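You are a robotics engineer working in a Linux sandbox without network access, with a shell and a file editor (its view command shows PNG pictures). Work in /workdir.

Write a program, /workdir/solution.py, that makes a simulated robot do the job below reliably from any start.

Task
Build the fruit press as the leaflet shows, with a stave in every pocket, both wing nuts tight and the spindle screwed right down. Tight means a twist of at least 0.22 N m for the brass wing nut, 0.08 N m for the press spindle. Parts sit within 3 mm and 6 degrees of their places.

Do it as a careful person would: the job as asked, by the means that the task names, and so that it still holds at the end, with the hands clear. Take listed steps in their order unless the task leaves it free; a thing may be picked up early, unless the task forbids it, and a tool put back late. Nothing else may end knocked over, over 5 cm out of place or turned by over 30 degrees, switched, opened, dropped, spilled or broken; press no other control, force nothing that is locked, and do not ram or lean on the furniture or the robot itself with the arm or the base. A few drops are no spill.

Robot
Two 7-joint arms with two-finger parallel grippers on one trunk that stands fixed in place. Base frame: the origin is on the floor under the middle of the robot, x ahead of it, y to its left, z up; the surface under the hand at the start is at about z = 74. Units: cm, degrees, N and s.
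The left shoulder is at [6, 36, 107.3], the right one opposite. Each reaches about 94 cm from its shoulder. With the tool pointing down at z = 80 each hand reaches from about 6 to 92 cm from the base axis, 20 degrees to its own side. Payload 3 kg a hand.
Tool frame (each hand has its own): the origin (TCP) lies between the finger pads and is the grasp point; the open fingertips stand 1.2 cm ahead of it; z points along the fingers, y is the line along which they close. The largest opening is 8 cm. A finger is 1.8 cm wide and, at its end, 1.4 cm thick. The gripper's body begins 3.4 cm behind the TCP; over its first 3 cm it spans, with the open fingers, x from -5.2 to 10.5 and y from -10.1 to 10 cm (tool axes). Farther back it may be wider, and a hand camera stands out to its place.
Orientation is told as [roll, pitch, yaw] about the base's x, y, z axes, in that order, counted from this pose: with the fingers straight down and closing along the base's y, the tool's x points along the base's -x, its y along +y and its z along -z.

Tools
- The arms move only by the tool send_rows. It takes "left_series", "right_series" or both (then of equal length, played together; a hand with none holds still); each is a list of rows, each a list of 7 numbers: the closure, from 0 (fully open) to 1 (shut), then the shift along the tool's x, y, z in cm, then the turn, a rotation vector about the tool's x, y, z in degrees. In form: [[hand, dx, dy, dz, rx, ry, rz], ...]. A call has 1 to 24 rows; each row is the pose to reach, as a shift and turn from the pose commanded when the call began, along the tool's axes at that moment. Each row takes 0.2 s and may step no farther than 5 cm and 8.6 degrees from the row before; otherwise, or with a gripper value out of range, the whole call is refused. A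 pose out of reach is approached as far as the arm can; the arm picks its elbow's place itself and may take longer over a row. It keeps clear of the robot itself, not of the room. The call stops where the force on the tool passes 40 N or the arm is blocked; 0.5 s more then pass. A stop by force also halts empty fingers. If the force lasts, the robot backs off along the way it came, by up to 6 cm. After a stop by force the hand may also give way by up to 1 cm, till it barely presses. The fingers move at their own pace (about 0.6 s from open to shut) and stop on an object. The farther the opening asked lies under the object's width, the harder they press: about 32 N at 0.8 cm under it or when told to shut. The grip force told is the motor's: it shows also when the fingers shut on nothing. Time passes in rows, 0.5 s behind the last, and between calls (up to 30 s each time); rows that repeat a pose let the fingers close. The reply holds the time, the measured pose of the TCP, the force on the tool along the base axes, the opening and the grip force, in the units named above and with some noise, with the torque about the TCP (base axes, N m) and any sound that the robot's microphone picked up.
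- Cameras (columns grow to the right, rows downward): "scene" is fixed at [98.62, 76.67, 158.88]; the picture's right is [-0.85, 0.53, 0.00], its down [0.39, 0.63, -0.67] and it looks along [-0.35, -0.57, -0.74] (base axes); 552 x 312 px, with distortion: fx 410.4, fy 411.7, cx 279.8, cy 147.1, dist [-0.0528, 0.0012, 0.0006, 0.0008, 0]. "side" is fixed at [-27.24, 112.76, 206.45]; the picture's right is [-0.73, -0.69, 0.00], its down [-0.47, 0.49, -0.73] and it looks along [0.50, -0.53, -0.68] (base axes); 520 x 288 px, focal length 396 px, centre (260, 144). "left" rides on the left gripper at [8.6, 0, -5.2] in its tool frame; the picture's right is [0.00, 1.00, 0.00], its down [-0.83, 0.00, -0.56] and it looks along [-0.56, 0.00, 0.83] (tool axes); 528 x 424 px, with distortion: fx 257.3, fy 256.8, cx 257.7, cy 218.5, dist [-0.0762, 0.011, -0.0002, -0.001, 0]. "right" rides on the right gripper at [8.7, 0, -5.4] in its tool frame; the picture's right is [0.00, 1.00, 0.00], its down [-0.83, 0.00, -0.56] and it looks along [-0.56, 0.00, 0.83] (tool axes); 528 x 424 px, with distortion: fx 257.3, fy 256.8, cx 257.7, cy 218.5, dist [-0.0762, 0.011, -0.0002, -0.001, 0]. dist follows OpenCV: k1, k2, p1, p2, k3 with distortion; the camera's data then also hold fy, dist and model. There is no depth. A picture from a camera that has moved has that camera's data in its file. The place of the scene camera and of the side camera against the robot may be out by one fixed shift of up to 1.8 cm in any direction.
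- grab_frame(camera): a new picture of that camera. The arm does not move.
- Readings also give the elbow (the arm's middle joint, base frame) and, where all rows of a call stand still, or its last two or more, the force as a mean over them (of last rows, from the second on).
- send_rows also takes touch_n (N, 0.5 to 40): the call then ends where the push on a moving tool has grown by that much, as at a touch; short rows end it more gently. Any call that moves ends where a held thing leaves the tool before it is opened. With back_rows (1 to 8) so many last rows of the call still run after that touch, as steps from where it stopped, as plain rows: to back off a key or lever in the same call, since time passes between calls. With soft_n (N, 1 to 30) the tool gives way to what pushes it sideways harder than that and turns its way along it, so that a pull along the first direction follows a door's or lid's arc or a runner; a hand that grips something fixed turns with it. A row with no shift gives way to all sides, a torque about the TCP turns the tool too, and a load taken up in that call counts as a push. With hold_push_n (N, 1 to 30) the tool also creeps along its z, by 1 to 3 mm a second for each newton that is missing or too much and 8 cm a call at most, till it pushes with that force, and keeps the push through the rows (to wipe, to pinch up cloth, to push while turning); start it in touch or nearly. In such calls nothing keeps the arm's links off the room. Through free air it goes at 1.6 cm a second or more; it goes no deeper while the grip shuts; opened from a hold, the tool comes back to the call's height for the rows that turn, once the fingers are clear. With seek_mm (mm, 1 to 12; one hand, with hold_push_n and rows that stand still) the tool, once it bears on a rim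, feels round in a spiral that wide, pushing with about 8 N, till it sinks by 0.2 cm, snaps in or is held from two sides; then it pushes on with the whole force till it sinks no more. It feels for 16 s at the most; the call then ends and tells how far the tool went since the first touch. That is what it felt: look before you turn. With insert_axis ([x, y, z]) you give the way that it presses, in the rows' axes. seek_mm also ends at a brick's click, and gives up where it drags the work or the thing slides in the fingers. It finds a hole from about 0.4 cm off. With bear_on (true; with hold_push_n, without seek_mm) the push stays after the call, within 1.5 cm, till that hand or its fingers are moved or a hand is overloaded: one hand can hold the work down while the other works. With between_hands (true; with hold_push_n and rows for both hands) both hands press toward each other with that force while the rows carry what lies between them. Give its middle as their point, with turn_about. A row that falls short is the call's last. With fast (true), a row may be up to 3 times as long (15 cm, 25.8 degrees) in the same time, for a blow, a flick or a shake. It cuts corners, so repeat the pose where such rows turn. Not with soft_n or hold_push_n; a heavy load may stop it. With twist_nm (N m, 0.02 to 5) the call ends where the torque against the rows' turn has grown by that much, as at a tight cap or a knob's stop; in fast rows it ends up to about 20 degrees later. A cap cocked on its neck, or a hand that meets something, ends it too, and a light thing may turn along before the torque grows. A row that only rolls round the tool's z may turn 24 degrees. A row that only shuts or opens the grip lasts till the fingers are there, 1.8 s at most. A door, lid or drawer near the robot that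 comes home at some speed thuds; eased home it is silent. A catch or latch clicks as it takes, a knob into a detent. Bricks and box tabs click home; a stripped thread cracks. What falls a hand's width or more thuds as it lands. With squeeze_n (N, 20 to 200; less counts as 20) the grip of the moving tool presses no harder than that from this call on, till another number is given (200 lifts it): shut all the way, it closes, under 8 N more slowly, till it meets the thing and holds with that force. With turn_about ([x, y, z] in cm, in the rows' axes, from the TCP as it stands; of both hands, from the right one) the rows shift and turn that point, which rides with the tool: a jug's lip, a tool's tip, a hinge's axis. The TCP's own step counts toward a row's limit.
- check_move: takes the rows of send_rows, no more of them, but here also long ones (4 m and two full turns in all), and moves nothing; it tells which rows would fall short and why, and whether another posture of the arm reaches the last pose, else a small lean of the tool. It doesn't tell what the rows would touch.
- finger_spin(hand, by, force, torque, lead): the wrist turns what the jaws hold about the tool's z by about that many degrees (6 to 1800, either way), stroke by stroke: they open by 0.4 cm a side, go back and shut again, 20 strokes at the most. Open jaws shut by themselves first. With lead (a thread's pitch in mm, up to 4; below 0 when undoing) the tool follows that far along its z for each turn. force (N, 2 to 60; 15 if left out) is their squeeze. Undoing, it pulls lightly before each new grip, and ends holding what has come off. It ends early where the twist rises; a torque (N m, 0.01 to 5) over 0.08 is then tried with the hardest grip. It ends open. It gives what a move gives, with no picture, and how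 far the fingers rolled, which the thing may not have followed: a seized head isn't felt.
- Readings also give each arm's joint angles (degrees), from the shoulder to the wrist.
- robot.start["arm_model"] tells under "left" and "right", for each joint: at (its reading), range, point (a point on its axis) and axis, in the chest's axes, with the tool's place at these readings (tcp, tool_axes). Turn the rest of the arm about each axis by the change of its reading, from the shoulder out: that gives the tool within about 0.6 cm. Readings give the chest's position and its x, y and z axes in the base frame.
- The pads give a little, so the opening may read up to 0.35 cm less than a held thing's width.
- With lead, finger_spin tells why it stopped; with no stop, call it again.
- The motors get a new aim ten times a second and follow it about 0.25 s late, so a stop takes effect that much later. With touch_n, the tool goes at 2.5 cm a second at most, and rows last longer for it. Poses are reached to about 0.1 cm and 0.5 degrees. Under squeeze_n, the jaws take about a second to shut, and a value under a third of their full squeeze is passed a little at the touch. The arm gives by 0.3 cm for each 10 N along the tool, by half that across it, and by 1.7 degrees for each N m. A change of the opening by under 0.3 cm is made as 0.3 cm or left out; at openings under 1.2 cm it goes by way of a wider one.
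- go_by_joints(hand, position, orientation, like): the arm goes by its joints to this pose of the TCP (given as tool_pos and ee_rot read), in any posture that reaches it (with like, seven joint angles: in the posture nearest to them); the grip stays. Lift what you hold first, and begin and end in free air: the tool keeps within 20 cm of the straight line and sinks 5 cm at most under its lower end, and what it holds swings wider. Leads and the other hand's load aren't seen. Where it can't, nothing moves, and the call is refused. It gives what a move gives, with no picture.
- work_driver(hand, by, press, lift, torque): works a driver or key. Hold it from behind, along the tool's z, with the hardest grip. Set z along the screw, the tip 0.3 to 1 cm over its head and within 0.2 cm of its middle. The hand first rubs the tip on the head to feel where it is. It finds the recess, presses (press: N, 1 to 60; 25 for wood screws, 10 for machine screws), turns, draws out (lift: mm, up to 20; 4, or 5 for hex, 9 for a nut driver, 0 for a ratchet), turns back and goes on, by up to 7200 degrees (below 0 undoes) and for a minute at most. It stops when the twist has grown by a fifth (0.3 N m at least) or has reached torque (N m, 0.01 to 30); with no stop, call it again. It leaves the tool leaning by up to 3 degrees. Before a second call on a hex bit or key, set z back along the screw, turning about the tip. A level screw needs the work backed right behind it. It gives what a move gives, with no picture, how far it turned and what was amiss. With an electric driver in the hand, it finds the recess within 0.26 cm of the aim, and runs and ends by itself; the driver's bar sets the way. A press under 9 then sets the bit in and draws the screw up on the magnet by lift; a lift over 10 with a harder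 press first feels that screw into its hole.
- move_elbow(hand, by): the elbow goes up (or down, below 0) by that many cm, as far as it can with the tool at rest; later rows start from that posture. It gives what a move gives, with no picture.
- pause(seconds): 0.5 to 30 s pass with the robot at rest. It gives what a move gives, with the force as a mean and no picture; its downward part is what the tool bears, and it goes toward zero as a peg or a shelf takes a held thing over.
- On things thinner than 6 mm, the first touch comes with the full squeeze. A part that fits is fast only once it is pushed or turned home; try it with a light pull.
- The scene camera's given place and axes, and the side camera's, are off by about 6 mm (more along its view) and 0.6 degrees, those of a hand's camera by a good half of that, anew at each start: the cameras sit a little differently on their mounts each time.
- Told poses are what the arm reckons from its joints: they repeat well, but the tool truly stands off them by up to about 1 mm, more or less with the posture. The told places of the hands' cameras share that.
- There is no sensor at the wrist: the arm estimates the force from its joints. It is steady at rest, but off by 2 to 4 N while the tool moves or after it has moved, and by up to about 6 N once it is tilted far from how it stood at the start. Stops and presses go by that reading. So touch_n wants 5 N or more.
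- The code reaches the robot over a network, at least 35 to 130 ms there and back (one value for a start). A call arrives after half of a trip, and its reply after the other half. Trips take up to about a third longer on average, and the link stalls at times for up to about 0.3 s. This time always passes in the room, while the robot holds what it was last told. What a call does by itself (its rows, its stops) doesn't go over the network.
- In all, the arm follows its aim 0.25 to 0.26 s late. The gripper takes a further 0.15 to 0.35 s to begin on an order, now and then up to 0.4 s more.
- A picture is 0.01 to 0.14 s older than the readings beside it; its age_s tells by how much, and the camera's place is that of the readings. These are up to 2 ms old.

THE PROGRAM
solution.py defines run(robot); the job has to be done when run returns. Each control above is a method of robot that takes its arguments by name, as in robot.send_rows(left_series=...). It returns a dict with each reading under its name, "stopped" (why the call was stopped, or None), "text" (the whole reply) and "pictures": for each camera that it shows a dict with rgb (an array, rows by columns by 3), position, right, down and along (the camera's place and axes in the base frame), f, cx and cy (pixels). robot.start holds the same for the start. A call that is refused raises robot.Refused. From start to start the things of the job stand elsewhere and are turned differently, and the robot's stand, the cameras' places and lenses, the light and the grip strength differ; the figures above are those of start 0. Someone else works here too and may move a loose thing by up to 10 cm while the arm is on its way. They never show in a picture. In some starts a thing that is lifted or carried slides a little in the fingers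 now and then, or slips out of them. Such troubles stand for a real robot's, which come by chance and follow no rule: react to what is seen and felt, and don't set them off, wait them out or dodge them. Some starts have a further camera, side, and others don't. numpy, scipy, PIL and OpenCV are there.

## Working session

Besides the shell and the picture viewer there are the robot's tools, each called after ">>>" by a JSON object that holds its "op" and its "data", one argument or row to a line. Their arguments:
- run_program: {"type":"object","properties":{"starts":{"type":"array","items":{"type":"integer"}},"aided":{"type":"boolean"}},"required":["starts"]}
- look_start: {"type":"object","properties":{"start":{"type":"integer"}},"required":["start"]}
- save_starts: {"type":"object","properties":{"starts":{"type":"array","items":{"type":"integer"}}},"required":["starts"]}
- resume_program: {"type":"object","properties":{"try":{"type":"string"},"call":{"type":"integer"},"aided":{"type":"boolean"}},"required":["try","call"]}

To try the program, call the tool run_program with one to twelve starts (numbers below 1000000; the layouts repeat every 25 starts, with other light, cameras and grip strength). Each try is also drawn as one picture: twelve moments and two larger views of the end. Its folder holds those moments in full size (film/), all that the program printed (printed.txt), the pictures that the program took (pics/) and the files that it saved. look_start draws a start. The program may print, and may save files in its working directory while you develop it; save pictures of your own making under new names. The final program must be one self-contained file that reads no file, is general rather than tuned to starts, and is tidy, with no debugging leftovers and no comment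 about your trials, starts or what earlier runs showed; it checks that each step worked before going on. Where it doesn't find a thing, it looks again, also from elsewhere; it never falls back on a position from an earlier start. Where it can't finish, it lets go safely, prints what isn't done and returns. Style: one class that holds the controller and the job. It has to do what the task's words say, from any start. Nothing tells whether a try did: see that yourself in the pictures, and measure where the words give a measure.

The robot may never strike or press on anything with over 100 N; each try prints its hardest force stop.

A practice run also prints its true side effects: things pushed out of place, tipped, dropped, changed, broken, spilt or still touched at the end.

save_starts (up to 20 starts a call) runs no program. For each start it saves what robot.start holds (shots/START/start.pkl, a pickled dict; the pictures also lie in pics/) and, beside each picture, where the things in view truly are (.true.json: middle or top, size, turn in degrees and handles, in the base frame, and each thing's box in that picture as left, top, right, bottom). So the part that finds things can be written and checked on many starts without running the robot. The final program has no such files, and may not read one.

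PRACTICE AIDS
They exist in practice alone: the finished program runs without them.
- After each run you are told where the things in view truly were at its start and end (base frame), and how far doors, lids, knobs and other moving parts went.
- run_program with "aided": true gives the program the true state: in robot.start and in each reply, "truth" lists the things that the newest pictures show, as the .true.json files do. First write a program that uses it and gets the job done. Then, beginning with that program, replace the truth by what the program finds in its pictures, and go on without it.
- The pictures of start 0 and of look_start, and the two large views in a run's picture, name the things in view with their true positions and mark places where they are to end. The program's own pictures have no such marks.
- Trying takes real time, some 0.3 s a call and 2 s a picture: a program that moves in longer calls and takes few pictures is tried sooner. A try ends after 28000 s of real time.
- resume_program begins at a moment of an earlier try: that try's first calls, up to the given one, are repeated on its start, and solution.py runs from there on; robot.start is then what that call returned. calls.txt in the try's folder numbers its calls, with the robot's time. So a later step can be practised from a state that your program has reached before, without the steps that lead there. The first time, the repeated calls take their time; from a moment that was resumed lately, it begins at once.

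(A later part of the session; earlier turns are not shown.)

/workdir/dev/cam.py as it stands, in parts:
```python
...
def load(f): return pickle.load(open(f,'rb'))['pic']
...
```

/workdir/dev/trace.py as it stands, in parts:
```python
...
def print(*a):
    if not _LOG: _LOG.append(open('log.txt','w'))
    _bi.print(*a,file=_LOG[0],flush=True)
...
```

```bash
cd /workdir; L=runs/061_start134/log.txt; grep -n "=====" $L | cut -c1-80 | sed -n '12,26p'; awk '/===== fit_part \(.stave 10/,/===== fit_part \(.stave 11/' $L | cut -c1-230 | head -90
```

```text
231:===== fit_part ('stave 8',) c 264 t 430.9 v 53
248:===== fit_part ('stave 9',) c 286 t 462.7 v 56
265:===== fit_part ('stave 10',) c 305 t 491.4 v 59
425:===== fit_part ('stave 11',) c 502 t 792.4 v 88
442:===== fit_part ('stave 12',) c 522 t 823.4 v 91
504:===== fit_part ('hoop',) c 579 t 916.8 v 101
528:===== fit_part ('plate',) c 605 t 959.0 v 104
552:===== fit_part ('beam',) c 629 t 1000.8 v 107
576:===== fasten ('first nut',) c 653 t 1040.3 v 110
648:===== fasten ('second nut',) c 749 t 1227.7 v 112
720:===== fasten ('spindle',) c 843 t 1412.1 v 114
861:===== withdraw () c 978 t 1664.6 v 120
===== fit_part ('stave 10',) c 305 t 491.4 v 59
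     v60 fit share 0.85 moved [0.02 0.04 0.  ] [0.   0.   0.01] 
     v60 fit share 0.85 moved [0.02 0.04 0.  ] [0.   0.   0.01] 
     v60 fit share 0.85 moved [0.02 0.04 0.  ] [0.   0.   0.01] 
    lower left -0.02 err [ 0.02 -0.01] [-0.   -0.1   0.15] c311 t501.1 l [ 50.83  31.19  83.18 -90.6    0.1 ] F[-1.4, -1.4, 1.2] M[0.08, -0.11, 0.08] gap 3.42
    grip 0.83
  took stave 10 cost 1.8 at [50.81 31.2  74.5  89.25  0.  ] c314 t504.9 l [ 50.79  31.23  86.13 -91.     0.1 ] F[-2.0, -2.6, -0.6] M[0.14, -0.16, -0.1] gap 0.83
     v61 fit share 0.40 moved [ 0.21 -0.07  0.  ] [-0.53 -1.64  0.01] 
     v61 fit share 0.78 moved [-0.08  0.03 -0.06] [-0.12 -0.37 -0.22] 
    hold [-0.45  0.    8.74] [   3.31    0.16 -179.59]
     v61 fit share 0.92 moved [-0.02  0.03  0.  ] [ 0.    0.   -0.07] 
    pan True [  62.56    0.55   74.   -213.05    0.  ]
    lower left 1.81 err [ 0.02 -0.09] [ 0.09 -0.04 -0.04] c323 t518.1 l [ 60.83  -4.51  87.26 -17.71   2.11] F[-0.6, -1.3, 0.1] M[0.07, -0.03, 0.12] gap 0.83 stop
     v62 fit share 0.40 moved [ 0.33 -0.1  -0.01] [-0.87 -2.72 -0.01] 
     v62 fit share 0.47 moved [-0.02  0.03  0.04] [-0.72  0.28 -0.2 ] 
    hold [-1.19 -0.09  8.67] [   7.7     1.34 -179.26]
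     v62 fit share 0.92 moved [-0.   -0.02  0.  ] [0.   0.   0.02] 
    pan True [  62.56    0.53   74.   -213.03    0.  ]
      !! 328 send_rows ['stopped in row 8 (left hand): the force on the tool passed its limit at 44 N (the readings are from after the stop); the commanded pose is now the measured one']
Trouble: the left hand was stopped on its way: stopped in row 8 (left hand): the force on the tool passed its limit at 44 N (the readings are from after the stop); the commanded pose is now the measured one.
     v63 fit share 0.00 moved [0. 0. 0.] [0. 0. 0.] 
     v63 fit share 0.51 moved [ 0.13 -0.01 -0.01] [-0.3   0.    0.02] 
    hold [-1.06 -0.08  8.7 ] [   7.56    0.9  -179.29]
     v63 fit share 0.91 moved [ 0.   -0.05  0.  ] [ 0.    0.   -0.07] 
    pan True [  62.56    0.48   74.   -213.1     0.  ]
    lower left 1.44 err [-0.03 -0.02] [ 0.14 -0.23 -0.15] c335 t539.5 l [  61.21   -4.62   86.89 -197.73    5.02] F[0.8, -2.7, 0.5] M[0.24, 0.12, 0.12] gap 0.85 stop
     v64 fit share 0.00 moved [0. 0. 0.] [0. 0. 0.] 
     v64 fit share 0.40 moved [-0.01  0.04 -0.01] [-0.82  0.8   0.08] 
    hold [-1.06 -0.08  8.7 ] [   7.56    0.9  -179.29]
Trouble: the stave 10 is not seen in the fingers.
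     v65 fit share 0.00 moved [0. 0. 0.] [0. 0. 0.] 
     v65 fit share 0.47 moved [ 0.03 -0.01 -0.04] [-0.63  0.51 -0.05] 
    hold [-1.07  0.04  8.74] [   8.02   -0.29 -179.27]
     v65 fit share 0.93 moved [0.02 0.   0.  ] [0.   0.   0.06] 
    pan True [  62.58    0.48   74.   -213.04    0.  ]
    lower left 1.37 err [-0.09  0.03] [-0.01 -0.18 -0.01] c348 t555.4 l [  61.14   -4.56   86.87 -197.48    5.3 ] F[-0.7, -0.8, 0.7] M[0.03, -0.13, 0.05] gap 0.84 stop
     v66 fit share 0.53 moved [-0.03  0.01 -0.  ] [0.08 0.26 0.  ] 
     v66 fit share 0.55 moved [0.04 0.01 0.01] [-0.04  0.07 -0.26] 
    hold [-1.12  0.02  8.73] [   8.52   -0.41 -178.98]
     v66 fit share 0.94 moved [-0.01 -0.01  0.  ] [ 0.    0.   -0.06] 
    pan True [  62.57    0.47   74.   -213.09    0.  ]
    lower left 1.37 err [-0.06 -0.02] [-0.01  0.05  0.18] c355 t566.1 l [  61.15   -4.63   86.86 -197.08    5.4 ] F[-1.5, -0.1, -0.4] M[-0.06, -0.06, -0.01] gap 0.84 stop
     v67 fit share 0.33 moved [-0.02  0.01 -0.  ] [0.05 0.17 0.  ] 
     v67 fit share 0.47 moved [ 0.03 -0.01 -0.01] [-0.11  0.19  0.02] 
    hold [-1.16  0.04  8.73] [   9.02   -0.66 -178.98]
     v67 fit share 0.93 moved [ 0.02 -0.    0.  ] [0.   0.   0.01] 
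    pan True [  62.59    0.47   74.   -213.08    0.  ]
    lower left 1.40 err [-0.01 -0.01] [-0.03 -0.12 -0.29] c365 t579.1 l [  61.32   -4.66   86.9  -197.56    5.91] F[-1.1, -1.5, -0.1] M[0.15, -0.09, 0.02] gap 0.84 stop
     v68 fit share 0.20 moved [-0.05  0.02 -0.  ] [0.13 0.42 0.  ] 
     v68 fit share 0.59 moved [ 0.07 -0.03 -0.02] [ 0.07 -0.11  0.06] 
    hold [-1.19  0.04  8.75] [   9.58   -0.51 -179.01]
     v68 fit share 0.90 moved [-0.01  0.01  0.  ] [ 0.    0.   -0.01] 
    pan True [  62.58    0.48   74.   -213.09    0.  ]
    lower left 1.32 err [-0.01  0.01] [-0.1  -0.04 -0.14] c372 t589.8 l [  61.06   -4.55   86.84 -197.48    6.2 ] F[-1.0, -0.4, 0.5] M[-0.05, 0.02, 0.04] gap 0.84 stop
     v69 fit share 0.00 moved [0. 0. 0.] [0. 0. 0.] 
     v69 fit share 0.59 moved [ 0.02  0.05 -0.01] [-0.52  0.48  0.28] 
    hold [-1.23  0.08  8.75] [  10.07   -1.49 -179.29]
     v69 fit share 0.91 moved [-0.02 -0.03  0.  ] [0. 0. 0.] 
    pan True [  62.56    0.45   74.   -213.09    0.  ]
    lower left 1.36 err [-0.02 -0.06] [ 0.3  -0.27  0.06] c379 t600.4 l [  61.16   -4.62   86.9  -197.55    6.73] F[-1.5, -0.9, 0.0] M[0.12, -0.12, 0.02] gap 0.83 stop
     v70 fit share 0.00 moved [0. 0. 0.] [0. 0. 0.] 
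     v70 fit share 0.54 moved [-0.04  0.05 -0.01] [0.01 0.54 1.71] 
    hold [-1.37  0.08  8.75] [-10.87   1.56 178.37]
     v70 fit share 0.91 moved [0.01 0.03 0.  ] [0.   0.   0.03] 
    pan True [  62.57    0.48   74.   -213.06    0.  ]
    lower left 1.36 err [ 0.05 -0.  ] [0.06 0.15 0.21] c387 t612.0 l [  61.21   -4.81   86.91 -199.07    6.89] F[-0.2, -2.4, 0.3] M[0.07, 0.11, 0.12] gap 0.83 stop
     v71 fit share 0.00 moved [0. 0. 0.] [0. 0. 0.] 
     v71 fit share 0.71 moved [ 0.09 -0.11 -0.02] [ 0.65 -0.85  1.78] 
    hold [-1.16  0.02  8.79] [ -9.86   0.02 176.72]
     v71 fit share 0.92 moved [0.01 0.02 0.  ] [ 0.    0.   -0.03] 
    pan True [  62.58    0.5    74.   -213.09    0.  ]
    lower left 1.35 err [-0.02 -0.07] [ 0.07 -0.15 -0.07] c397 t625.2 l [  61.25   -4.55   86.91 -201.17    6.51] F[-1.2, -1.1, 1.4] M[0.08, 0.1, 0.07] gap 0.83 stop
     v72 fit share 0.00 moved [0. 0. 0.] [0. 0. 0.] 
     v72 fit share 0.61 moved [-0.05 -0.01  0.03] [ 0.3  -0.11  0.91] 
    hold [-1.21 -0.    8.76] [ -9.82  -0.56 175.82]
     v72 fit share 0.91 moved [ 0.   -0.03  0.  ] [0.   0.   0.02] 
    pan True [  62.59    0.48   74.   -213.07    0.  ]
    lower left 1.33 err [-0.    0.04] [ 0.17  0.04 -0.01] c404 t635.8 l [  61.02   -4.62   86.87 -202.      6.3 ] F[0.0, -1.5, 0.8] M[0.16, 0.12, -0.07] gap 0.83 stop
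     v73 fit share 0.00 moved [0. 0. 0.] [0. 0. 0.] 
     v73 fit share 0.71 moved [ 0.01 -0.03 -0.02] [ 0.44 -0.16  0.59] 
    hold [-1.2  -0.04  8.78] [ -9.8   -1.32 175.26]
     v73 fit share 0.94 moved [-0.01 -0.01  0.  ] [0.   0.   0.01] 
    pan True [  62.58    0.47   74.   -213.06    0.  ]
    lower left 1.35 err [0.03 0.03] [ 0.22 -0.28  0.13] c414 t649.0 l [  61.27   -4.67   86.91 -202.43    6.61] F[-1.4, -2.1, 1.7] M[0.31, 0.06, 0.13] gap 0.83 stop
     v74 fit share 0.00 moved [0. 0. 0.] [0. 0. 0.] 
     v74 fit share 0.62 moved [-0.05  0.03 -0.01] [0.06 0.48 0.22] 
    hold [-1.33 -0.03  8.78] [-10.5   -1.18 174.99]
     v74 fit share 0.91 moved [-0.01  0.    0.  ] [ 0.    0.   -0.03] 
    pan True [  62.56    0.47   74.   -213.09    0.  ]
    lower left 1.29 err [ 0.03 -0.03] [-0.21  0.29  0.32] c424 t662.2 l [  61.15   -4.46   86.86 -202.49    6.75] F[-0.8, -1.0, 1.8] M[0.13, -0.08, 0.06] gap 0.83 stop
```

```bash
cd /workdir; L=runs/061_start134/log.txt; awk '/===== fit_part \(.hoop/,/===== fit_part \(.beam/' $L | cut -c1-230 | head -60; grep -h "holds a twist" runs/061_start*/log.txt | sed 's/.*The //' | sort | awk '{print $1,$(NF-2)}' | tr '\n' ';'
```

```text
===== fit_part ('hoop',) c 579 t 916.8 v 101
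     v102 fit share 0.72 moved [0.02 0.02 0.  ] [0.   0.   0.22] 
     v102 fit share 0.71 moved [0.02 0.02 0.  ] [0.   0.   0.22] 
     v102 fit share 0.72 moved [0.02 0.02 0.  ] [0.   0.   0.22] 
    lower left 0.02 err [ 0.01 -0.05] [0.1  0.3  0.03] c589 t937.6 r [  70.28  -23.02   75.52 -217.      0.32] F[0.7, 1.2, 1.0] M[-0.09, 0.18, 0.08] gap 3.84
    grip 1.96
  took hoop cost 2.0 at [  76.34  -27.55   74.   -217.03    0.  ] c592 t941.1 r [  70.22  -23.01   78.46 -217.      0.4 ] F[0.4, 2.0, -2.0] M[-0.16, 0.3, 0.14] gap 1.96
     v103 fit share 1.00 moved [-0.07 -0.08  0.03] [-0.32  0.07 -0.4 ] 
     v103 fit share 1.00 moved [-0.06 -0.1   0.03] [-0.32  0.04  0.13] 
     v103 fit share 1.00 moved [-0.09 -0.07  0.03] [-0.3   0.1  -0.92] 
     v103 fit share 1.00 moved [-0.09 -0.07  0.03] [-0.33  0.07 -0.3 ] 
     v103 fit share 1.00 moved [-0.09 -0.07  0.03] [-0.33  0.07 -0.3 ] 
     v103 fit share 1.00 moved [-0.09 -0.07  0.53] [-0.33  0.07 -0.3 ] 
     v103 fit share 0.00 moved [0. 0. 0.] [0. 0. 0.] 
     v103 fit share 0.12 moved [-0.18 -0.66  0.42] [-0.52 -0.49  2.07] 
     v103 fit share 0.00 moved [0. 0. 0.] [0. 0. 0.] 
    hold [7.69 0.07 1.44] [0.11 0.51 0.43]
     v103 fit share 0.89 moved [-0.08 -0.07  0.  ] [0.  0.  0.1] 
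    pan True [  62.51    0.43   74.   -212.94    0.  ]
    lower left 0.29 err [0.04 0.03] [-0.35  0.21 -0.09] c601 t955.4 r [66.74  6.9  86.1  57.4   0.14] F[0.1, 0.8, 2.8] M[-0.12, 0.13, 0.03] gap 1.96
     v104 fit share 0.75 moved [0.06 0.06 0.  ] [0. 0. 0.] 
    shown_at hoop 0.75 colour 0.94
== STATE fit_parthoop after call 605
The hoop is in place.
===== fit_part ('plate',) c 605 t 959.0 v 104
     v105 fit share 0.84 moved [ 0.04 -0.03  0.  ] [0. 0. 0.] 
     v105 fit share 0.86 moved [ 0.04 -0.03  0.  ] [0. 0. 0.] 
     v105 fit share 0.87 moved [ 0.04 -0.03  0.  ] [0. 0. 0.] 
    lower left 0.00 err [0.04 0.03] [ 0.14 -0.   -0.1 ] c612 t974.1 l [ 80.2   39.4   78.9  -45.1    0.14] F[-1.5, -2.0, -1.0] M[0.16, -0.13, -0.03] gap 4.8
    grip 2.32
  took plate cost 1.8 at [80.16 39.37 74.    0.    0.  ] c615 t978.1 l [ 80.14  39.37  81.92 -45.1    0.14] F[-1.1, 0.7, -1.6] M[-0.12, 0.04, -0.08] gap 2.32
     v106 fit share 0.92 moved [ 0.04 -0.05  0.1 ] [1.12 0.39 0.01] 
     v106 fit share 0.88 moved [ 0.04 -0.05  0.1 ] [1.13 0.43 0.01] 
     v106 fit share 0.90 moved [ 0.03 -0.06  0.09] [1.13 0.37 0.  ] 
     v106 fit share 0.92 moved [ 0.05 -0.06  0.09] [1.27 0.5  0.01] 
     v106 fit share 0.92 moved [ 0.05 -0.06  0.09] [1.27 0.5  0.01] 
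     v106 fit share 0.92 moved [ 0.05 -0.06  0.59] [1.28 0.5  0.01] 
     v106 fit share 0.50 moved [-0.01  0.4   0.48] [-6.5  -0.66 -0.1 ] 
     v106 fit share 0.50 moved [-0.41  1.1   0.83] [-16.98  -4.81   0.33] 
     v106 fit share 0.23 moved [-0.03 -0.2  -0.12] [ 2.53 -0.29 -0.02] 
    hold [0.04 0.01 4.81] [ -0.19   1.12 -45.11]
     v106 fit share 0.85 moved [0.1  0.09 0.  ] [0.   0.   0.01] 
    pan True [  62.61    0.52   74.   -212.94    0.  ]
    lower left 0.39 err [ 0.03 -0.14] [-0.07  0.23  0.44] c625 t997.4 l [ 62.6    0.43  84.5  -77.6    1.1 ] F[0.4, -1.5, 0.2] M[0.17, 0.11, -0.04] gap 2.32 stop
     v107 fit share 0.59 moved [-0.06 -0.16  0.  ] [0. 0. 0.] 
    shown_at plate 0.59 colour 0.55
== STATE fit_partplate after call 629
The plate is in place.
===== fit_part ('beam',) c 629 t 1000.8 v 107
first 0.68;first 0.68;first 0.69;first 0.70;first 0.75;first 0.76;first 0.78;first 0.82;first 0.83;first 0.83;first 0.88;first 0.94;second 0.69;second 0.69;second 0.70;second 0.71;second 0.71;second 0.72;second 0.77;second 0.78;second 0.80;second 0.80;second 0.83;second 0.96;spindle 0.50;spindle 0.52;spindle 0.53;spindle 0.56;spindle 0.70;spindle 0.76;spindle 0.89;spindle 0.95;spindle 1.15;spindle 1.17;spindle 1.20;spindle 1.83;
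```

View /workdir/runs/061_start134/film.png

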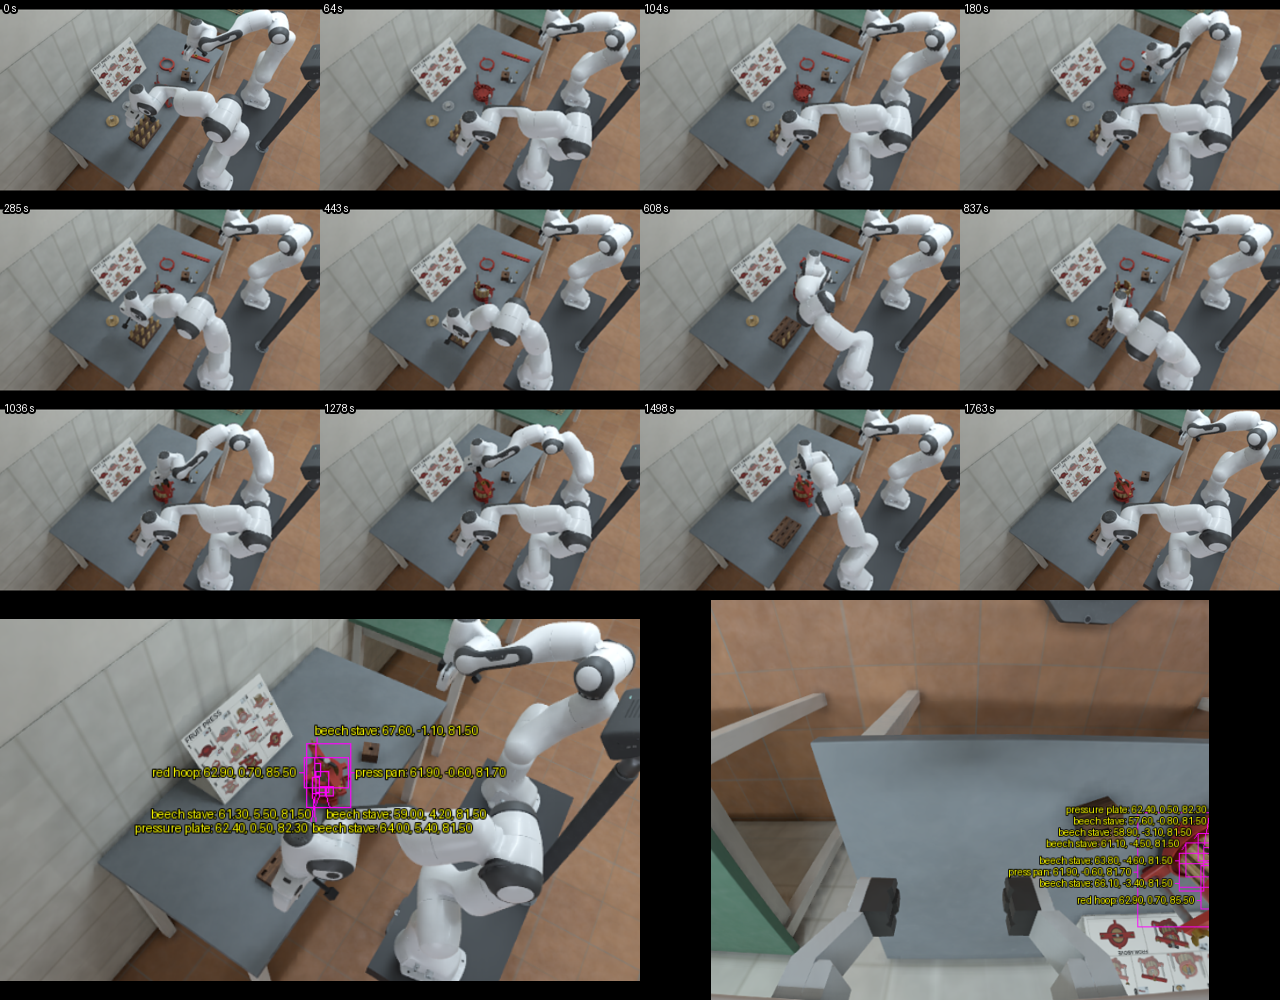

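```bash
cd /workdir; L=runs/061_start134/log.txt; sed -n '395,503p' $L | grep -v "fit share\|pan True" | cut -c1-220; python3 - <<'E'
import pickle,glob
for n in (59,61,62,63,64,87,88,91,92,93,94,100,101,103,104,106,107,110,120):
    f=glob.glob(f'runs/061_start134/v{n:03d}_*.pkl')[0]; d=pickle.load(open(f,'rb'))
    print(n,[(t['name'][-5:],t['centre'],t['yaw'],t['tilt']) for t in d['truth'] or [] if t['name'] in('red hoop','pressure plate') and t['centre'][2]>78 or t['name']=='beech stave' and t['tilt']>1.5])
E
```

```text
    shown_at stave 10 0.00 colour 0.14
    shown_at stave 10 0.00 colour 0.15
    lower left 0.03 err [-0.02  0.02] [-0.2   0.    0.02] c489 t773.5 l [ 50.87  36.62  83.23 -90.8    0.2 ] F[0.3, -2.0, 0.9] M[0.12, 0.08, 0.09] gap 3.39
    grip 0.83
  took stave 10 cost 1.8 at [50.89 36.6  74.5  89.18  0.  ] c492 t777.3 l [ 50.84  36.61  86.17 -90.8    0.2 ] F[-0.1, -2.1, -0.7] M[0.04, -0.01, -0.11] gap 0.83
    hold [-0.03  0.09  8.71] [  -0.47   -0.7  -179.92]
    lower left 0.32 err [ 0.09 -0.02] [ 0.23  0.24 -0.01] c498 t789.0 l [ 60.93  -4.47  85.73 -18.     0.3 ] F[0.0, -0.4, 0.9] M[0.03, -0.02, 0.03] gap 0.83 stop
    shown_at stave 10 0.81 colour 0.62
== STATE fit_partstave10 after call 502
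The stave 10 is in place.
===== fit_part ('stave 11',) c 502 t 792.4 v 88
    lower left 0.06 err [ 0.04 -0.04] [-0.2  -0.2   0.07] c508 t803.0 l [ 50.98  42.    83.26 -90.7    0.28] F[-0.3, -0.7, 0.5] M[0.0, -0.05, 0.05] gap 3.35
    grip 0.83
  took stave 11 cost 1.8 at [50.94 42.04 74.5  89.23  0.  ] c511 t806.7 l [ 50.92  42.05  86.22 -90.7    0.22] F[-1.6, -1.0, -1.5] M[0.1, -0.13, -0.03] gap 0.83
    hold [0.04 0.06 8.72] [  -0.3    -0.5  -179.94]
    lower left 0.33 err [ 0.03 -0.01] [-0.04  0.29 -0.04] c518 t819.6 l [63.66 -4.63 85.75 11.9   0.32] F[-1.0, -0.5, 5.8] M[0.14, 0.04, 0.04] gap 0.83
    shown_at stave 11 0.94 colour 0.72
== STATE fit_partstave11 after call 522
The stave 11 is in place.
===== fit_part ('stave 12',) c 522 t 823.4 v 91
    lower left 0.06 err [-0. -0.] [-0.02  0.38 -0.04] c537 t850.1 l [ 54.82  24.42  78.   -86.38  40.  ] F[-1.4, -3.8, 0.3] M[0.23, -0.02, -0.17] gap 3.74
    grip 2.1
  took stave 12 cost 1.7 at [  54.89   23.32   76.75 -221.33   90.  ] c540 t853.6 l [ 54.84  24.46  80.92 -86.03  40.1 ] F[-0.8, -4.1, -1.0] M[0.2, -0.08, -0.15] gap 2.1
    hold [-1.84  0.02  0.3 ] [-97.84 -97.26  45.67]
    lower left 0.04 err [-0.03  0.02] [-0.07 -0.13  0.11] c547 t866.8 l [  52.25   25.69   82.62 -181.02   49.9 ] F[1.6, -0.5, -0.1] M[-0.18, 0.21, -0.17] gap 2.1
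    shown_at stave 12 0.00 colour 0.01
    shown_at stave 12 0.00 colour 0.00
    shown_at stave 12 0.00 colour 0.01
    shown_at stave 12 0.00 colour 0.01
    shown_at stave 12 0.00 colour 0.01
    shown_at stave 12 0.89 colour 0.85
    shown_at stave 12 0.00 colour 0.01
    shown_at stave 12 0.00 colour 0.01
    lower left 0.01 err [-0.01  0.05] [-0.1   0.   -0.26] c563 t895.6 l [ 50.74  25.85  83.21 -91.     0.1 ] F[-0.9, -1.5, 0.4] M[0.1, -0.07, 0.03] gap 3.44
    grip 0.83
  took stave 12 cost 2.1 at [50.75 25.8  74.5  89.26  0.  ] c566 t899.2 l [ 50.74  25.77  86.19 -90.5    0.14] F[-1.7, -0.1, -2.4] M[0.01, -0.06, -0.02] gap 0.83
    hold [-0.12  0.05  8.69] [  0.1    0.36 179.89]
    lower left 0.34 err [0.03 0.01] [-0.47  0.17  0.05] c575 t913.2 l [  66.22   -3.3    85.73 -138.1     0.5 ] F[-0.4, -0.4, -0.3] M[0.09, 0.0, 0.0] gap 0.83 stop
    shown_at stave 12 0.89 colour 0.86
== STATE fit_partstave12 after call 579
The stave 12 is in place.
59 []
61 []
62 [('stave', [59.8, -7.2, 95.5], -18.0, 2)]
63 [('stave', [61.0, -7.6, 96.0], 163.0, 10)]
64 [('stave', [60.8, -7.7, 95.9], 163.0, 10)]
87 [('stave', [54.6, 27.8, 76.6], 4.0, 90)]
88 [('stave', [54.6, 27.8, 76.6], 4.0, 90)]
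91 [('stave', [54.6, 27.8, 76.6], 4.0, 90)]
92 [('stave', [54.6, 27.8, 76.6], 4.0, 90)]
93 [('stave', [54.6, 27.8, 76.6], 4.0, 90)]
94 [('stave', [54.6, 27.8, 76.6], 4.0, 90)]
100 []
101 []
103 [(' hoop', [59.4, -4.5, 92.4], 147.0, 0)]
104 [(' hoop', [62.6, 0.4, 85.4], 147.0, 0)]
106 [(' hoop', [62.6, 0.4, 85.4], 147.0, 0), ('plate', [62.6, 0.4, 94.5], 107.0, 0)]
107 [(' hoop', [62.6, 0.4, 85.4], 147.0, 0), ('plate', [62.5, 0.4, 82.3], 107.0, 0)]
110 [(' hoop', [62.6, 0.4, 85.4], 147.0, 0), ('plate', [62.5, 0.4, 82.3], 107.0, 0)]
120 [('stave', [61.2, -4.5, 81.5], -16.0, 3), ('stave', [58.9, -3.1, 81.5], -46.0, 3), ('stave', [57.7, -0.8, 81.5], -76.0, 3), (' hoop', [62.9, 0.7, 85.5], 146.0, 0), ('plate', [62.5, 0.6, 82.3], 108.0, 0)]
```

```bash
cd /workdir; cat tmp/w11.py; sed -n 120,200p src/6_eyes.py
```

```text
exec(open('/workdir/dev/off.py').read())
R=sys.argv[1]; ims=[]
for k in sys.argv[2:]:
    ims.append(loadv(R+f'/v{int(k):03d}*').rgb[::-1,::-1,::-1].astype(np.uint8).copy())
tile(ims,3,'tmp/a.png')
        block = self.things["block"].pose
        views = views + self.close_views(transform(block, UP * 2), 28)
        for name in ("first nut", "second nut", "spindle"):
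            self.note(name, name.split()[-1], block)
            if not self.find(name, views):
                raise RuntimeError(f"the {name} is nowhere to be seen")
        across = np.concatenate([transform(thing.pose, SOLIDS[thing.kind])[:, 1] for thing in self.known()])
        self.sides = [table_side(self.first_views, self.front, start) for start in (across.min() - 2, across.max() + 2)]

    def inspect(self, name, count=1):
        """Measures a thing from near by; tells whether it is where it was last seen."""
        thing = self.things[name]
        middle = transform(thing.pose, (SOLIDS[thing.kind].min(0) + SOLIDS[thing.kind].max(0)) / 2)
        views = self.close_views(middle, 18 + SOLIDS[thing.kind][:, 0].max() / 2, count)
        return bool(views) and self.measure(name, views)

    def homes(self, name):
        """The places that are made for a part, each with the thing that it is in."""
        base = {"stave": "rack", "spindle": "block"}.get(self.things[name].kind)
        taken = [thing.pose for thing in self.riders("rack")]
        seats = {"rack": SLOTS, "block": [upright(z=BLOCK_TOP - HUB_BOTTOM, yaw=yaw) for yaw in range(0, 180, 30)]}.get(base, [])
        homes = [(base, self.things[base].pose @ seat) for seat in seats] + [("pan", self.things["pan"].pose @ seat) for seat in SEATS.get(name, [])[:6]]
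        return [(base, pose) for base, pose in homes if base != "rack" or all(apart(pose, other) > 1 for other in taken)]

    def shown_at(self, name, home, views):
        """A part's pose in a place that is made for it, and how well the pictures show it there; 0 if they don't."""
        kind, cover = self.things[name].kind, self.cover(home, name)
        threaded = kind in THREADS
        spread = (0.1, 0.1, 0.5 * threaded, 0, 0, 10 * threaded)
        pose, share, _ = fit(views, shape_of(kind), home, spread, (10, 7, 5, 3, 2)[0 if threaded else 2:], cover=cover)
        shown = share > 0.45 and apart(pose, home) < 0.4 and colour_share(views, kind, pose, cover) > 0.22
        return pose if threaded else home, share * shown

    def find_at_home(self, name, views):
        """Tells whether a part has come to rest in a place that is made for it, near where it was last seen."""
        thing = self.things[name]
        pose, share, base = best_fit([(None, 0, None)] + [(*self.shown_at(name, home, views), base)
                                                          for base, home in self.homes(name) if apart(home, thing.pose) < 14])
        if share:
            thing.pose, thing.carrier = pose, base
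        return share > 0

    def find_ajar(self, name, views):
        """Tells whether one of the flat parts rests on the press, aslant or beside its seat."""
        thing = self.things[name]
        seat = self.things["pan"].pose @ SEATS[name][0]
        if apart(seat, thing.pose) > 14:
            return False
        cover = self.cover(seat, name)
        pose, share, _ = best_fit(fit(views, shape_of(thing.kind), raised(seat, height), (1, 1, 1, 8, 8, 8 * bool(SYMMETRY[thing.kind])),
                                      (18, 13, 9, 7, 5, 3, 2), cover=cover) for height in (0.5, 1.5, 2.5))
        found = share > 0.6 and colour_share(views, thing.kind, pose, cover) > 0.4
        if found:
            thing.pose = pose
        return found

    def find(self, name, views=None):
        """Looks for a thing round the place where it was last seen, then all over the table; tells whether it was found."""
        thing = self.things[name]
        last, thing.lost, thing.carrier = thing.pose, False, None
        for attempt in range(4):
            around = None if attempt % 2 or views else last[:3, 3]
            views = views or (self.overview(2.0 * attempt) if around is None else self.close_views(around, 30 + 2 * attempt))
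            if around is not None and self.find_at_home(name, views):
                return True
            if around is not None and name in ("drain", "hoop", "plate", "beam") and self.find_ajar(name, views):
                return True
            if thing.kind == "stave" and around is not None:
                views += self.close_views(around, 30 + 2 * attempt, 4, len(views))
            for pose in self.candidates(name, thing.kind, views, around):
                if thing.kind == "rack":
                    pose = pose @ upright(yaw=180 * (abs(wrapped(yaw_of(pose) - yaw_of(last))) > 90))
                self.shift(name, pose)
                if self.inspect(name, 3 if thing.kind == "stave" else 1):
                    return True
            self.shift(name, last)
            views = None
        thing.lost = True
        return False

    def empty_pockets(self):
```

```bash
cd /workdir; L=runs/061_start134/log.txt; sed -n '720,775p' $L | grep -v "fit share" | cut -c1-220; grep -n "force on the tool" $L | cut -c1-200; python3 - <<'E'
import pickle,glob
for n in range(110,127):
    f=glob.glob(f'runs/061_start134/v{n:03d}_*.pkl')
    if not f: break
    d=pickle.load(open(f[0],'rb'))
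    print(n,d['read']['clock'],[(t['name'][-5:],t['centre'],t['yaw'],t['tilt']) for t in d['truth'] or [] if t['name'] in('red hoop','pressure plate','press pan') or t['name']=='beech stave' and t['tilt']>1.5])
E
```

```text
===== fasten ('spindle',) c 843 t 1412.1 v 114
    pan True [  62.43    0.46   74.   -213.01    0.  ]
    lower left -0.03 err [ 0.02 -0.  ] [0.18 0.09 0.15] c852 t1429.0 r [ 47.78 -22.92  75.59  25.9    0.2 ] F[0.2, 1.1, 1.0] M[-0.05, 0.18, 0.16] gap 2.63
    grip 1.27
  took spindle cost 2.5 at [  52.92  -27.42   75.19 -154.25   90.  ] c856 t1437.9 r [ 53.68 -34.87  81.28  25.5    0.14] F[-0.7, 1.1, -2.5] M[-0.09, 0.14, 0.19] gap 1.27
    lower left 0.81 err [ 0.01 -0.1 ] [-0.04  0.09 -0.13] c858 t1442.6 r [ 55.57 -41.52  75.61  25.6    0.22] F[0.2, 1.1, 0.6] M[-0.2, 0.11, 0.16] gap 1.27 stop
    lower left -0.01 err [-0.01  0.01] [ 0.    0.   -0.21] c866 t1457.4 r [  58.67  -42.28   75.62 -244.6    40.  ] F[-1.4, 2.5, 2.0] M[0.01, 0.2, 0.08] gap 4.4
    grip 2.31
  took spindle cost 1.6 at [  60.5   -46.07   75.19 -154.39   90.  ] c869 t1461.4 r [  58.67  -42.34   78.56 -244.6    40.  ] F[-1.2, 3.2, 0.1] M[-0.11, 0.06, 0.03] gap 2.31
    hold [ 2.94 -0.04  3.03] [-38.7   39.48 -84.35]
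283:      !! 328 send_rows ['stopped in row 8 (left hand): the force on the tool passed its limit at 44 N (the readings are from after the stop); the commanded pose is now the measured one']
284:Trouble: the left hand was stopped on its way: stopped in row 8 (left hand): the force on the tool passed its limit at 44 N (the readings are from after the stop); the commanded pose is now the me
777:      !! 876 send_rows ['stopped in row 1 (right hand): the force on the tool passed its limit at 40 N (the readings are from after the stop); the commanded pose is now the measured one']
110 1040.3 [('s pan', [61.9, -0.6, 81.7], -33.0, 0), (' hoop', [62.6, 0.4, 85.4], 147.0, 0), ('plate', [62.5, 0.4, 82.3], 107.0, 0)]
111 1049.4 [('s pan', [61.9, -0.6, 81.7], -33.0, 0), (' hoop', [62.6, 0.4, 85.4], 147.0, 0), ('plate', [62.5, 0.4, 82.3], 107.0, 0)]
112 1070.0 [('s pan', [61.9, -0.6, 81.7], -33.0, 0), (' hoop', [62.6, 0.4, 85.4], 147.0, 0), ('plate', [62.5, 0.4, 82.3], 107.0, 0)]
113 1233.1 [('s pan', [61.9, -0.5, 81.7], -33.0, 0), (' hoop', [62.6, 0.5, 85.4], 148.0, 0), ('plate', [62.4, 0.4, 82.3], 107.0, 0)]
114 1250.3 [('s pan', [61.9, -0.5, 81.7], -33.0, 0), (' hoop', [62.6, 0.5, 85.4], 148.0, 0), ('plate', [62.4, 0.4, 82.3], 107.0, 0)]
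115 1417.4 [('s pan', [61.9, -0.6, 81.7], -33.0, 0), (' hoop', [62.6, 0.4, 85.4], 147.0, 0), ('plate', [62.4, 0.4, 82.3], 107.0, 0)]
116 1422.8 [('s pan', [61.9, -0.6, 81.7], -33.0, 0), (' hoop', [62.6, 0.4, 85.4], 147.0, 0), ('plate', [62.4, 0.4, 82.3], 107.0, 0)]
117 1451.6 [('s pan', [61.9, -0.6, 81.7], -33.0, 0), (' hoop', [62.6, 0.4, 85.4], 147.0, 0), ('plate', [62.4, 0.4, 82.3], 107.0, 0)]
118 1467.2 [('s pan', [61.9, -0.6, 81.7], -33.0, 0), (' hoop', [62.6, 0.4, 85.4], 147.0, 0), ('plate', [62.4, 0.4, 82.3], 107.0, 0)]
119 1485.3 [('s pan', [62.0, -0.6, 81.7], -31.0, 0), ('stave', [61.2, -4.5, 81.5], -16.0, 3), ('stave', [58.9, -3.1, 81.5], -46.0, 3), ('stave', [57.7, -0.8, 81.5], -76.0, 3), (' hoop', [62.9, 0.7, 85.5], 146.0, 0), ('plate', [62.5, 0.6, 82.3], 108.0, 0)]
120 1498.5 [('s pan', [62.0, -0.6, 81.7], -31.0, 0), ('stave', [61.2, -4.5, 81.5], -16.0, 3), ('stave', [58.9, -3.1, 81.5], -46.0, 3), ('stave', [57.7, -0.8, 81.5], -76.0, 3), (' hoop', [62.9, 0.7, 85.5], 146.0, 0), ('plate', [62.5, 0.6, 82.3], 108.0, 0)]
121 1673.4 [('s pan', [61.9, -0.6, 81.7], -31.0, 0), ('stave', [61.2, -4.5, 81.5], -16.0, 3), ('stave', [58.9, -3.1, 81.5], -46.0, 3), ('stave', [57.6, -0.8, 81.5], -76.0, 3), (' hoop', [62.9, 0.7, 85.5], 146.0, 0), ('plate', [62.4, 0.5, 82.3], 108.0, 0)]
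122 1678.2 [('s pan', [61.9, -0.6, 81.7], -31.0, 0), ('stave', [61.2, -4.5, 81.5], -16.0, 3), ('stave', [58.9, -3.1, 81.5], -46.0, 3), ('stave', [57.6, -0.8, 81.5], -76.0, 3), (' hoop', [62.9, 0.7, 85.5], 146.0, 0), ('plate', [62.4, 0.5, 82.3], 108.0, 0)]
123 1705.8 [('s pan', [61.9, -0.6, 81.7], -32.0, 0), ('stave', [61.1, -4.5, 81.5], -17.0, 3), ('stave', [58.9, -3.1, 81.5], -47.0, 3), ('stave', [57.6, -0.8, 81.5], -77.0, 3), (' hoop', [62.9, 0.7, 85.5], 146.0, 0), ('plate', [62.4, 0.5, 82.3], 108.0, 0)]
124 1710.5 [('s pan', [61.9, -0.6, 81.7], -32.0, 0), ('stave', [61.1, -4.5, 81.5], -17.0, 3), ('stave', [58.9, -3.1, 81.5], -47.0, 3), ('stave', [57.6, -0.8, 81.5], -77.0, 3), (' hoop', [62.9, 0.7, 85.5], 146.0, 0), ('plate', [62.4, 0.5, 82.3], 108.0, 0)]
125 1733.0 [('s pan', [61.9, -0.6, 81.7], -32.0, 0), ('stave', [61.1, -4.5, 81.5], -17.0, 3), ('stave', [58.9, -3.1, 81.5], -47.0, 3), ('stave', [57.6, -0.8, 81.5], -77.0, 3), (' hoop', [62.9, 0.7, 85.5], 146.0, 0), ('plate', [62.4, 0.5, 82.3], 108.0, 0)]
126 1737.8 [('s pan', [61.9, -0.6, 81.7], -32.0, 0), ('stave', [61.1, -4.5, 81.5], -17.0, 3), ('stave', [58.9, -3.1, 81.5], -47.0, 3), ('stave', [57.6, -0.8, 81.5], -77.0, 3), (' hoop', [62.9, 0.7, 85.5], 146.0, 0), ('plate', [62.4, 0.5, 82.3], 108.0, 0)]
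```

```bash
cd /workdir; L=runs/061_start134/log.txt; sed -n '774,800p' $L | cut -c1-220; sed -n '870,884p' runs/061_start134/calls.txt | cut -c1-250; python3 tmp/w11.py runs/061_start134 117 118 119 120; grep -n -B6 -A6 "force on the tool" runs/061_start132/log.txt | cut -c1-220
```

```text
     v118 fit share 0.43 moved [ 0.12 -0.72 -0.25] [ 5.52 -0.21  0.54] 
    hold [ 2.94 -0.04  3.03] [-38.7   39.48 -84.35]
    lower left 0.00 err [0.02 0.05] [ 0.29  0.19 -0.04] c875 t1474.0 r [  62.55    0.09   91.2  -258.4    50.31] F[1.5, -1.2, -1.5] M[-0.05, 0.1, 0.36] gap 2.31
      !! 876 send_rows ['stopped in row 1 (right hand): the force on the tool passed its limit at 40 N (the readings are from after the stop); the commanded pose is now the measured one']
     v119 fit share 0.59 moved [-0.03 -0.02  0.05] [ 0.    0.   -1.75] 
     v119 fit share 0.60 moved [-0.02 -0.01  0.04] [ 0.    0.   -4.93] 
     v119 fit share 0.95 moved [ 0.06  0.01 -0.11] [  0.     0.   -18.19] 
     v119 fit share 0.55 moved [-0.03 -0.02  0.06] [0.   0.   0.82] 
     v119 fit share 0.54 moved [-0.07 -0.01  0.09] [0.   0.   2.84] 
     v119 fit share 0.53 moved [-0.04 -0.02  0.07] [ 0.    0.   -0.32] 
     v119 fit share 0.60 moved [-0.02 -0.01  0.03] [0.  0.  0.6] 
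     v119 fit share 0.54 moved [ 0.01  0.   -0.02] [0.   0.   0.05] 
     v119 fit share 0.54 moved [ 0.01 -0.   -0.  ] [ 0.    0.   -0.36] 
     v119 fit share 0.60 moved [-0.02 -0.    0.03] [0.   0.   2.11] 
     v119 fit share 0.58 moved [-0.02 -0.01  0.03] [0.   0.   4.46] 
     v119 fit share 0.59 moved [-0.03 -0.01  0.04] [0.   0.   4.34] 
     v119 fit share 0.62 moved [-0.01 -0.01  0.02] [ 0.    0.   -0.68] 
     v119 fit share 0.64 moved [-0.08 -0.02  0.1 ] [0.   0.   2.35] 
     v119 fit share 0.67 moved [-0.08 -0.02  0.11] [0.  0.  2.4] 
Trouble: the spindle does not lie as it did.
     v120 fit share 0.68 moved [-0.06  0.09  0.23] [ 0.    0.   -1.66] 
     v120 fit share 0.60 moved [0.01 0.05 0.13] [ 0.    0.   -0.04] 
     v120 fit share 0.72 moved [0.02 0.06 0.13] [0.   0.   3.02] 
     v120 fit share 0.64 moved [0.01 0.05 0.14] [ 0.    0.   -1.65] 
     v120 fit share 0.74 moved [0.04 0.05 0.11] [ 0.    0.   -0.75] 
     v120 fit share 0.96 moved [ 0.08 -0.01 -0.01] [ 0.    0.   13.91] 
     v120 fit share 0.96 moved [ 0.08 -0.01 -0.01] [ 0.    0.   -0.09] 
870 1466.4 s send_rows
871 1467.2 s send_rows
872 1467.4 s grab_frame
873 1469.5 s send_rows
874 1470.3 s send_rows
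875 1474.0 s send_rows
876 1475.2 s send_rows
877 1478.2 s send_rows
878 1479.3 s send_rows
879 1484.5 s send_rows
880 1485.3 s send_rows
881 1485.4 s grab_frame
882 1490.6 s send_rows
883 1493.0 s go_by_joints
884 1497.7 s send_rows
32-     v10 fit share 0.90 moved [0.1  0.23 0.  ] [ 0.    0.   -0.24] 
33-     v10 fit share 0.91 moved [0.22 0.17 0.  ] [ 0.    0.   -0.41] [-0.03  0.01 -0.08 -0.35  0.19  0.13]
34-     v10 fit share 0.99 moved [ 0.03 -0.    0.  ] [ 0.    0.   -0.23] [-0.    0.03 -0.22 -0.24  0.08  0.06]
35-     v10 fit share 0.99 moved [-0.07  0.04  0.  ] [ 0.    0.   -0.06] [ 0.    0.04 -0.22 -0.24  0.08  0.06]
36-    pan True [  66.55   12.11   74.   -183.68    0.  ]
37-    lower left 0.01 err [-0.03 -0.01] [-0.01 -0.14  0.08] c38 t71.8 l [ 66.52  12.1   78.66 -48.6    0.14] F[0.9, -1.2, 1.4] M[0.06, 0.13, 0.01] gap 3.23
38:      !! 39 send_rows ['stopped in row 1 (left hand): the force on the tool passed its limit at 40 N (the readings are from after the stop); the commanded pose is now the measured one']
39-     v12 fit share 0.83 moved [ 0.09 -0.2   0.  ] [0.   0.   0.78] 
40-     v12 fit share 0.84 moved [ 0.08 -0.45  0.  ] [0.   0.   0.77] 
41-     v12 fit share 0.83 moved [-0.17 -0.7   0.  ] [0.   0.   0.76] 
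42-     v13 fit share 0.99 moved [0.02 0.02 0.  ] [ 0.    0.   -0.08] [-0.    0.01 -0.21 -0.28  0.16  0.06]
43-     v13 fit share 0.94 moved [ 0.04 -0.02  0.  ] [ 0.    0.   -0.18] 
44-     v13 fit share 0.94 moved [-0.02 -0.2   0.  ] [ 0.    0.   -0.08] [ 0.02  0.   -0.05 -0.27 -0.29 -0.12]
```

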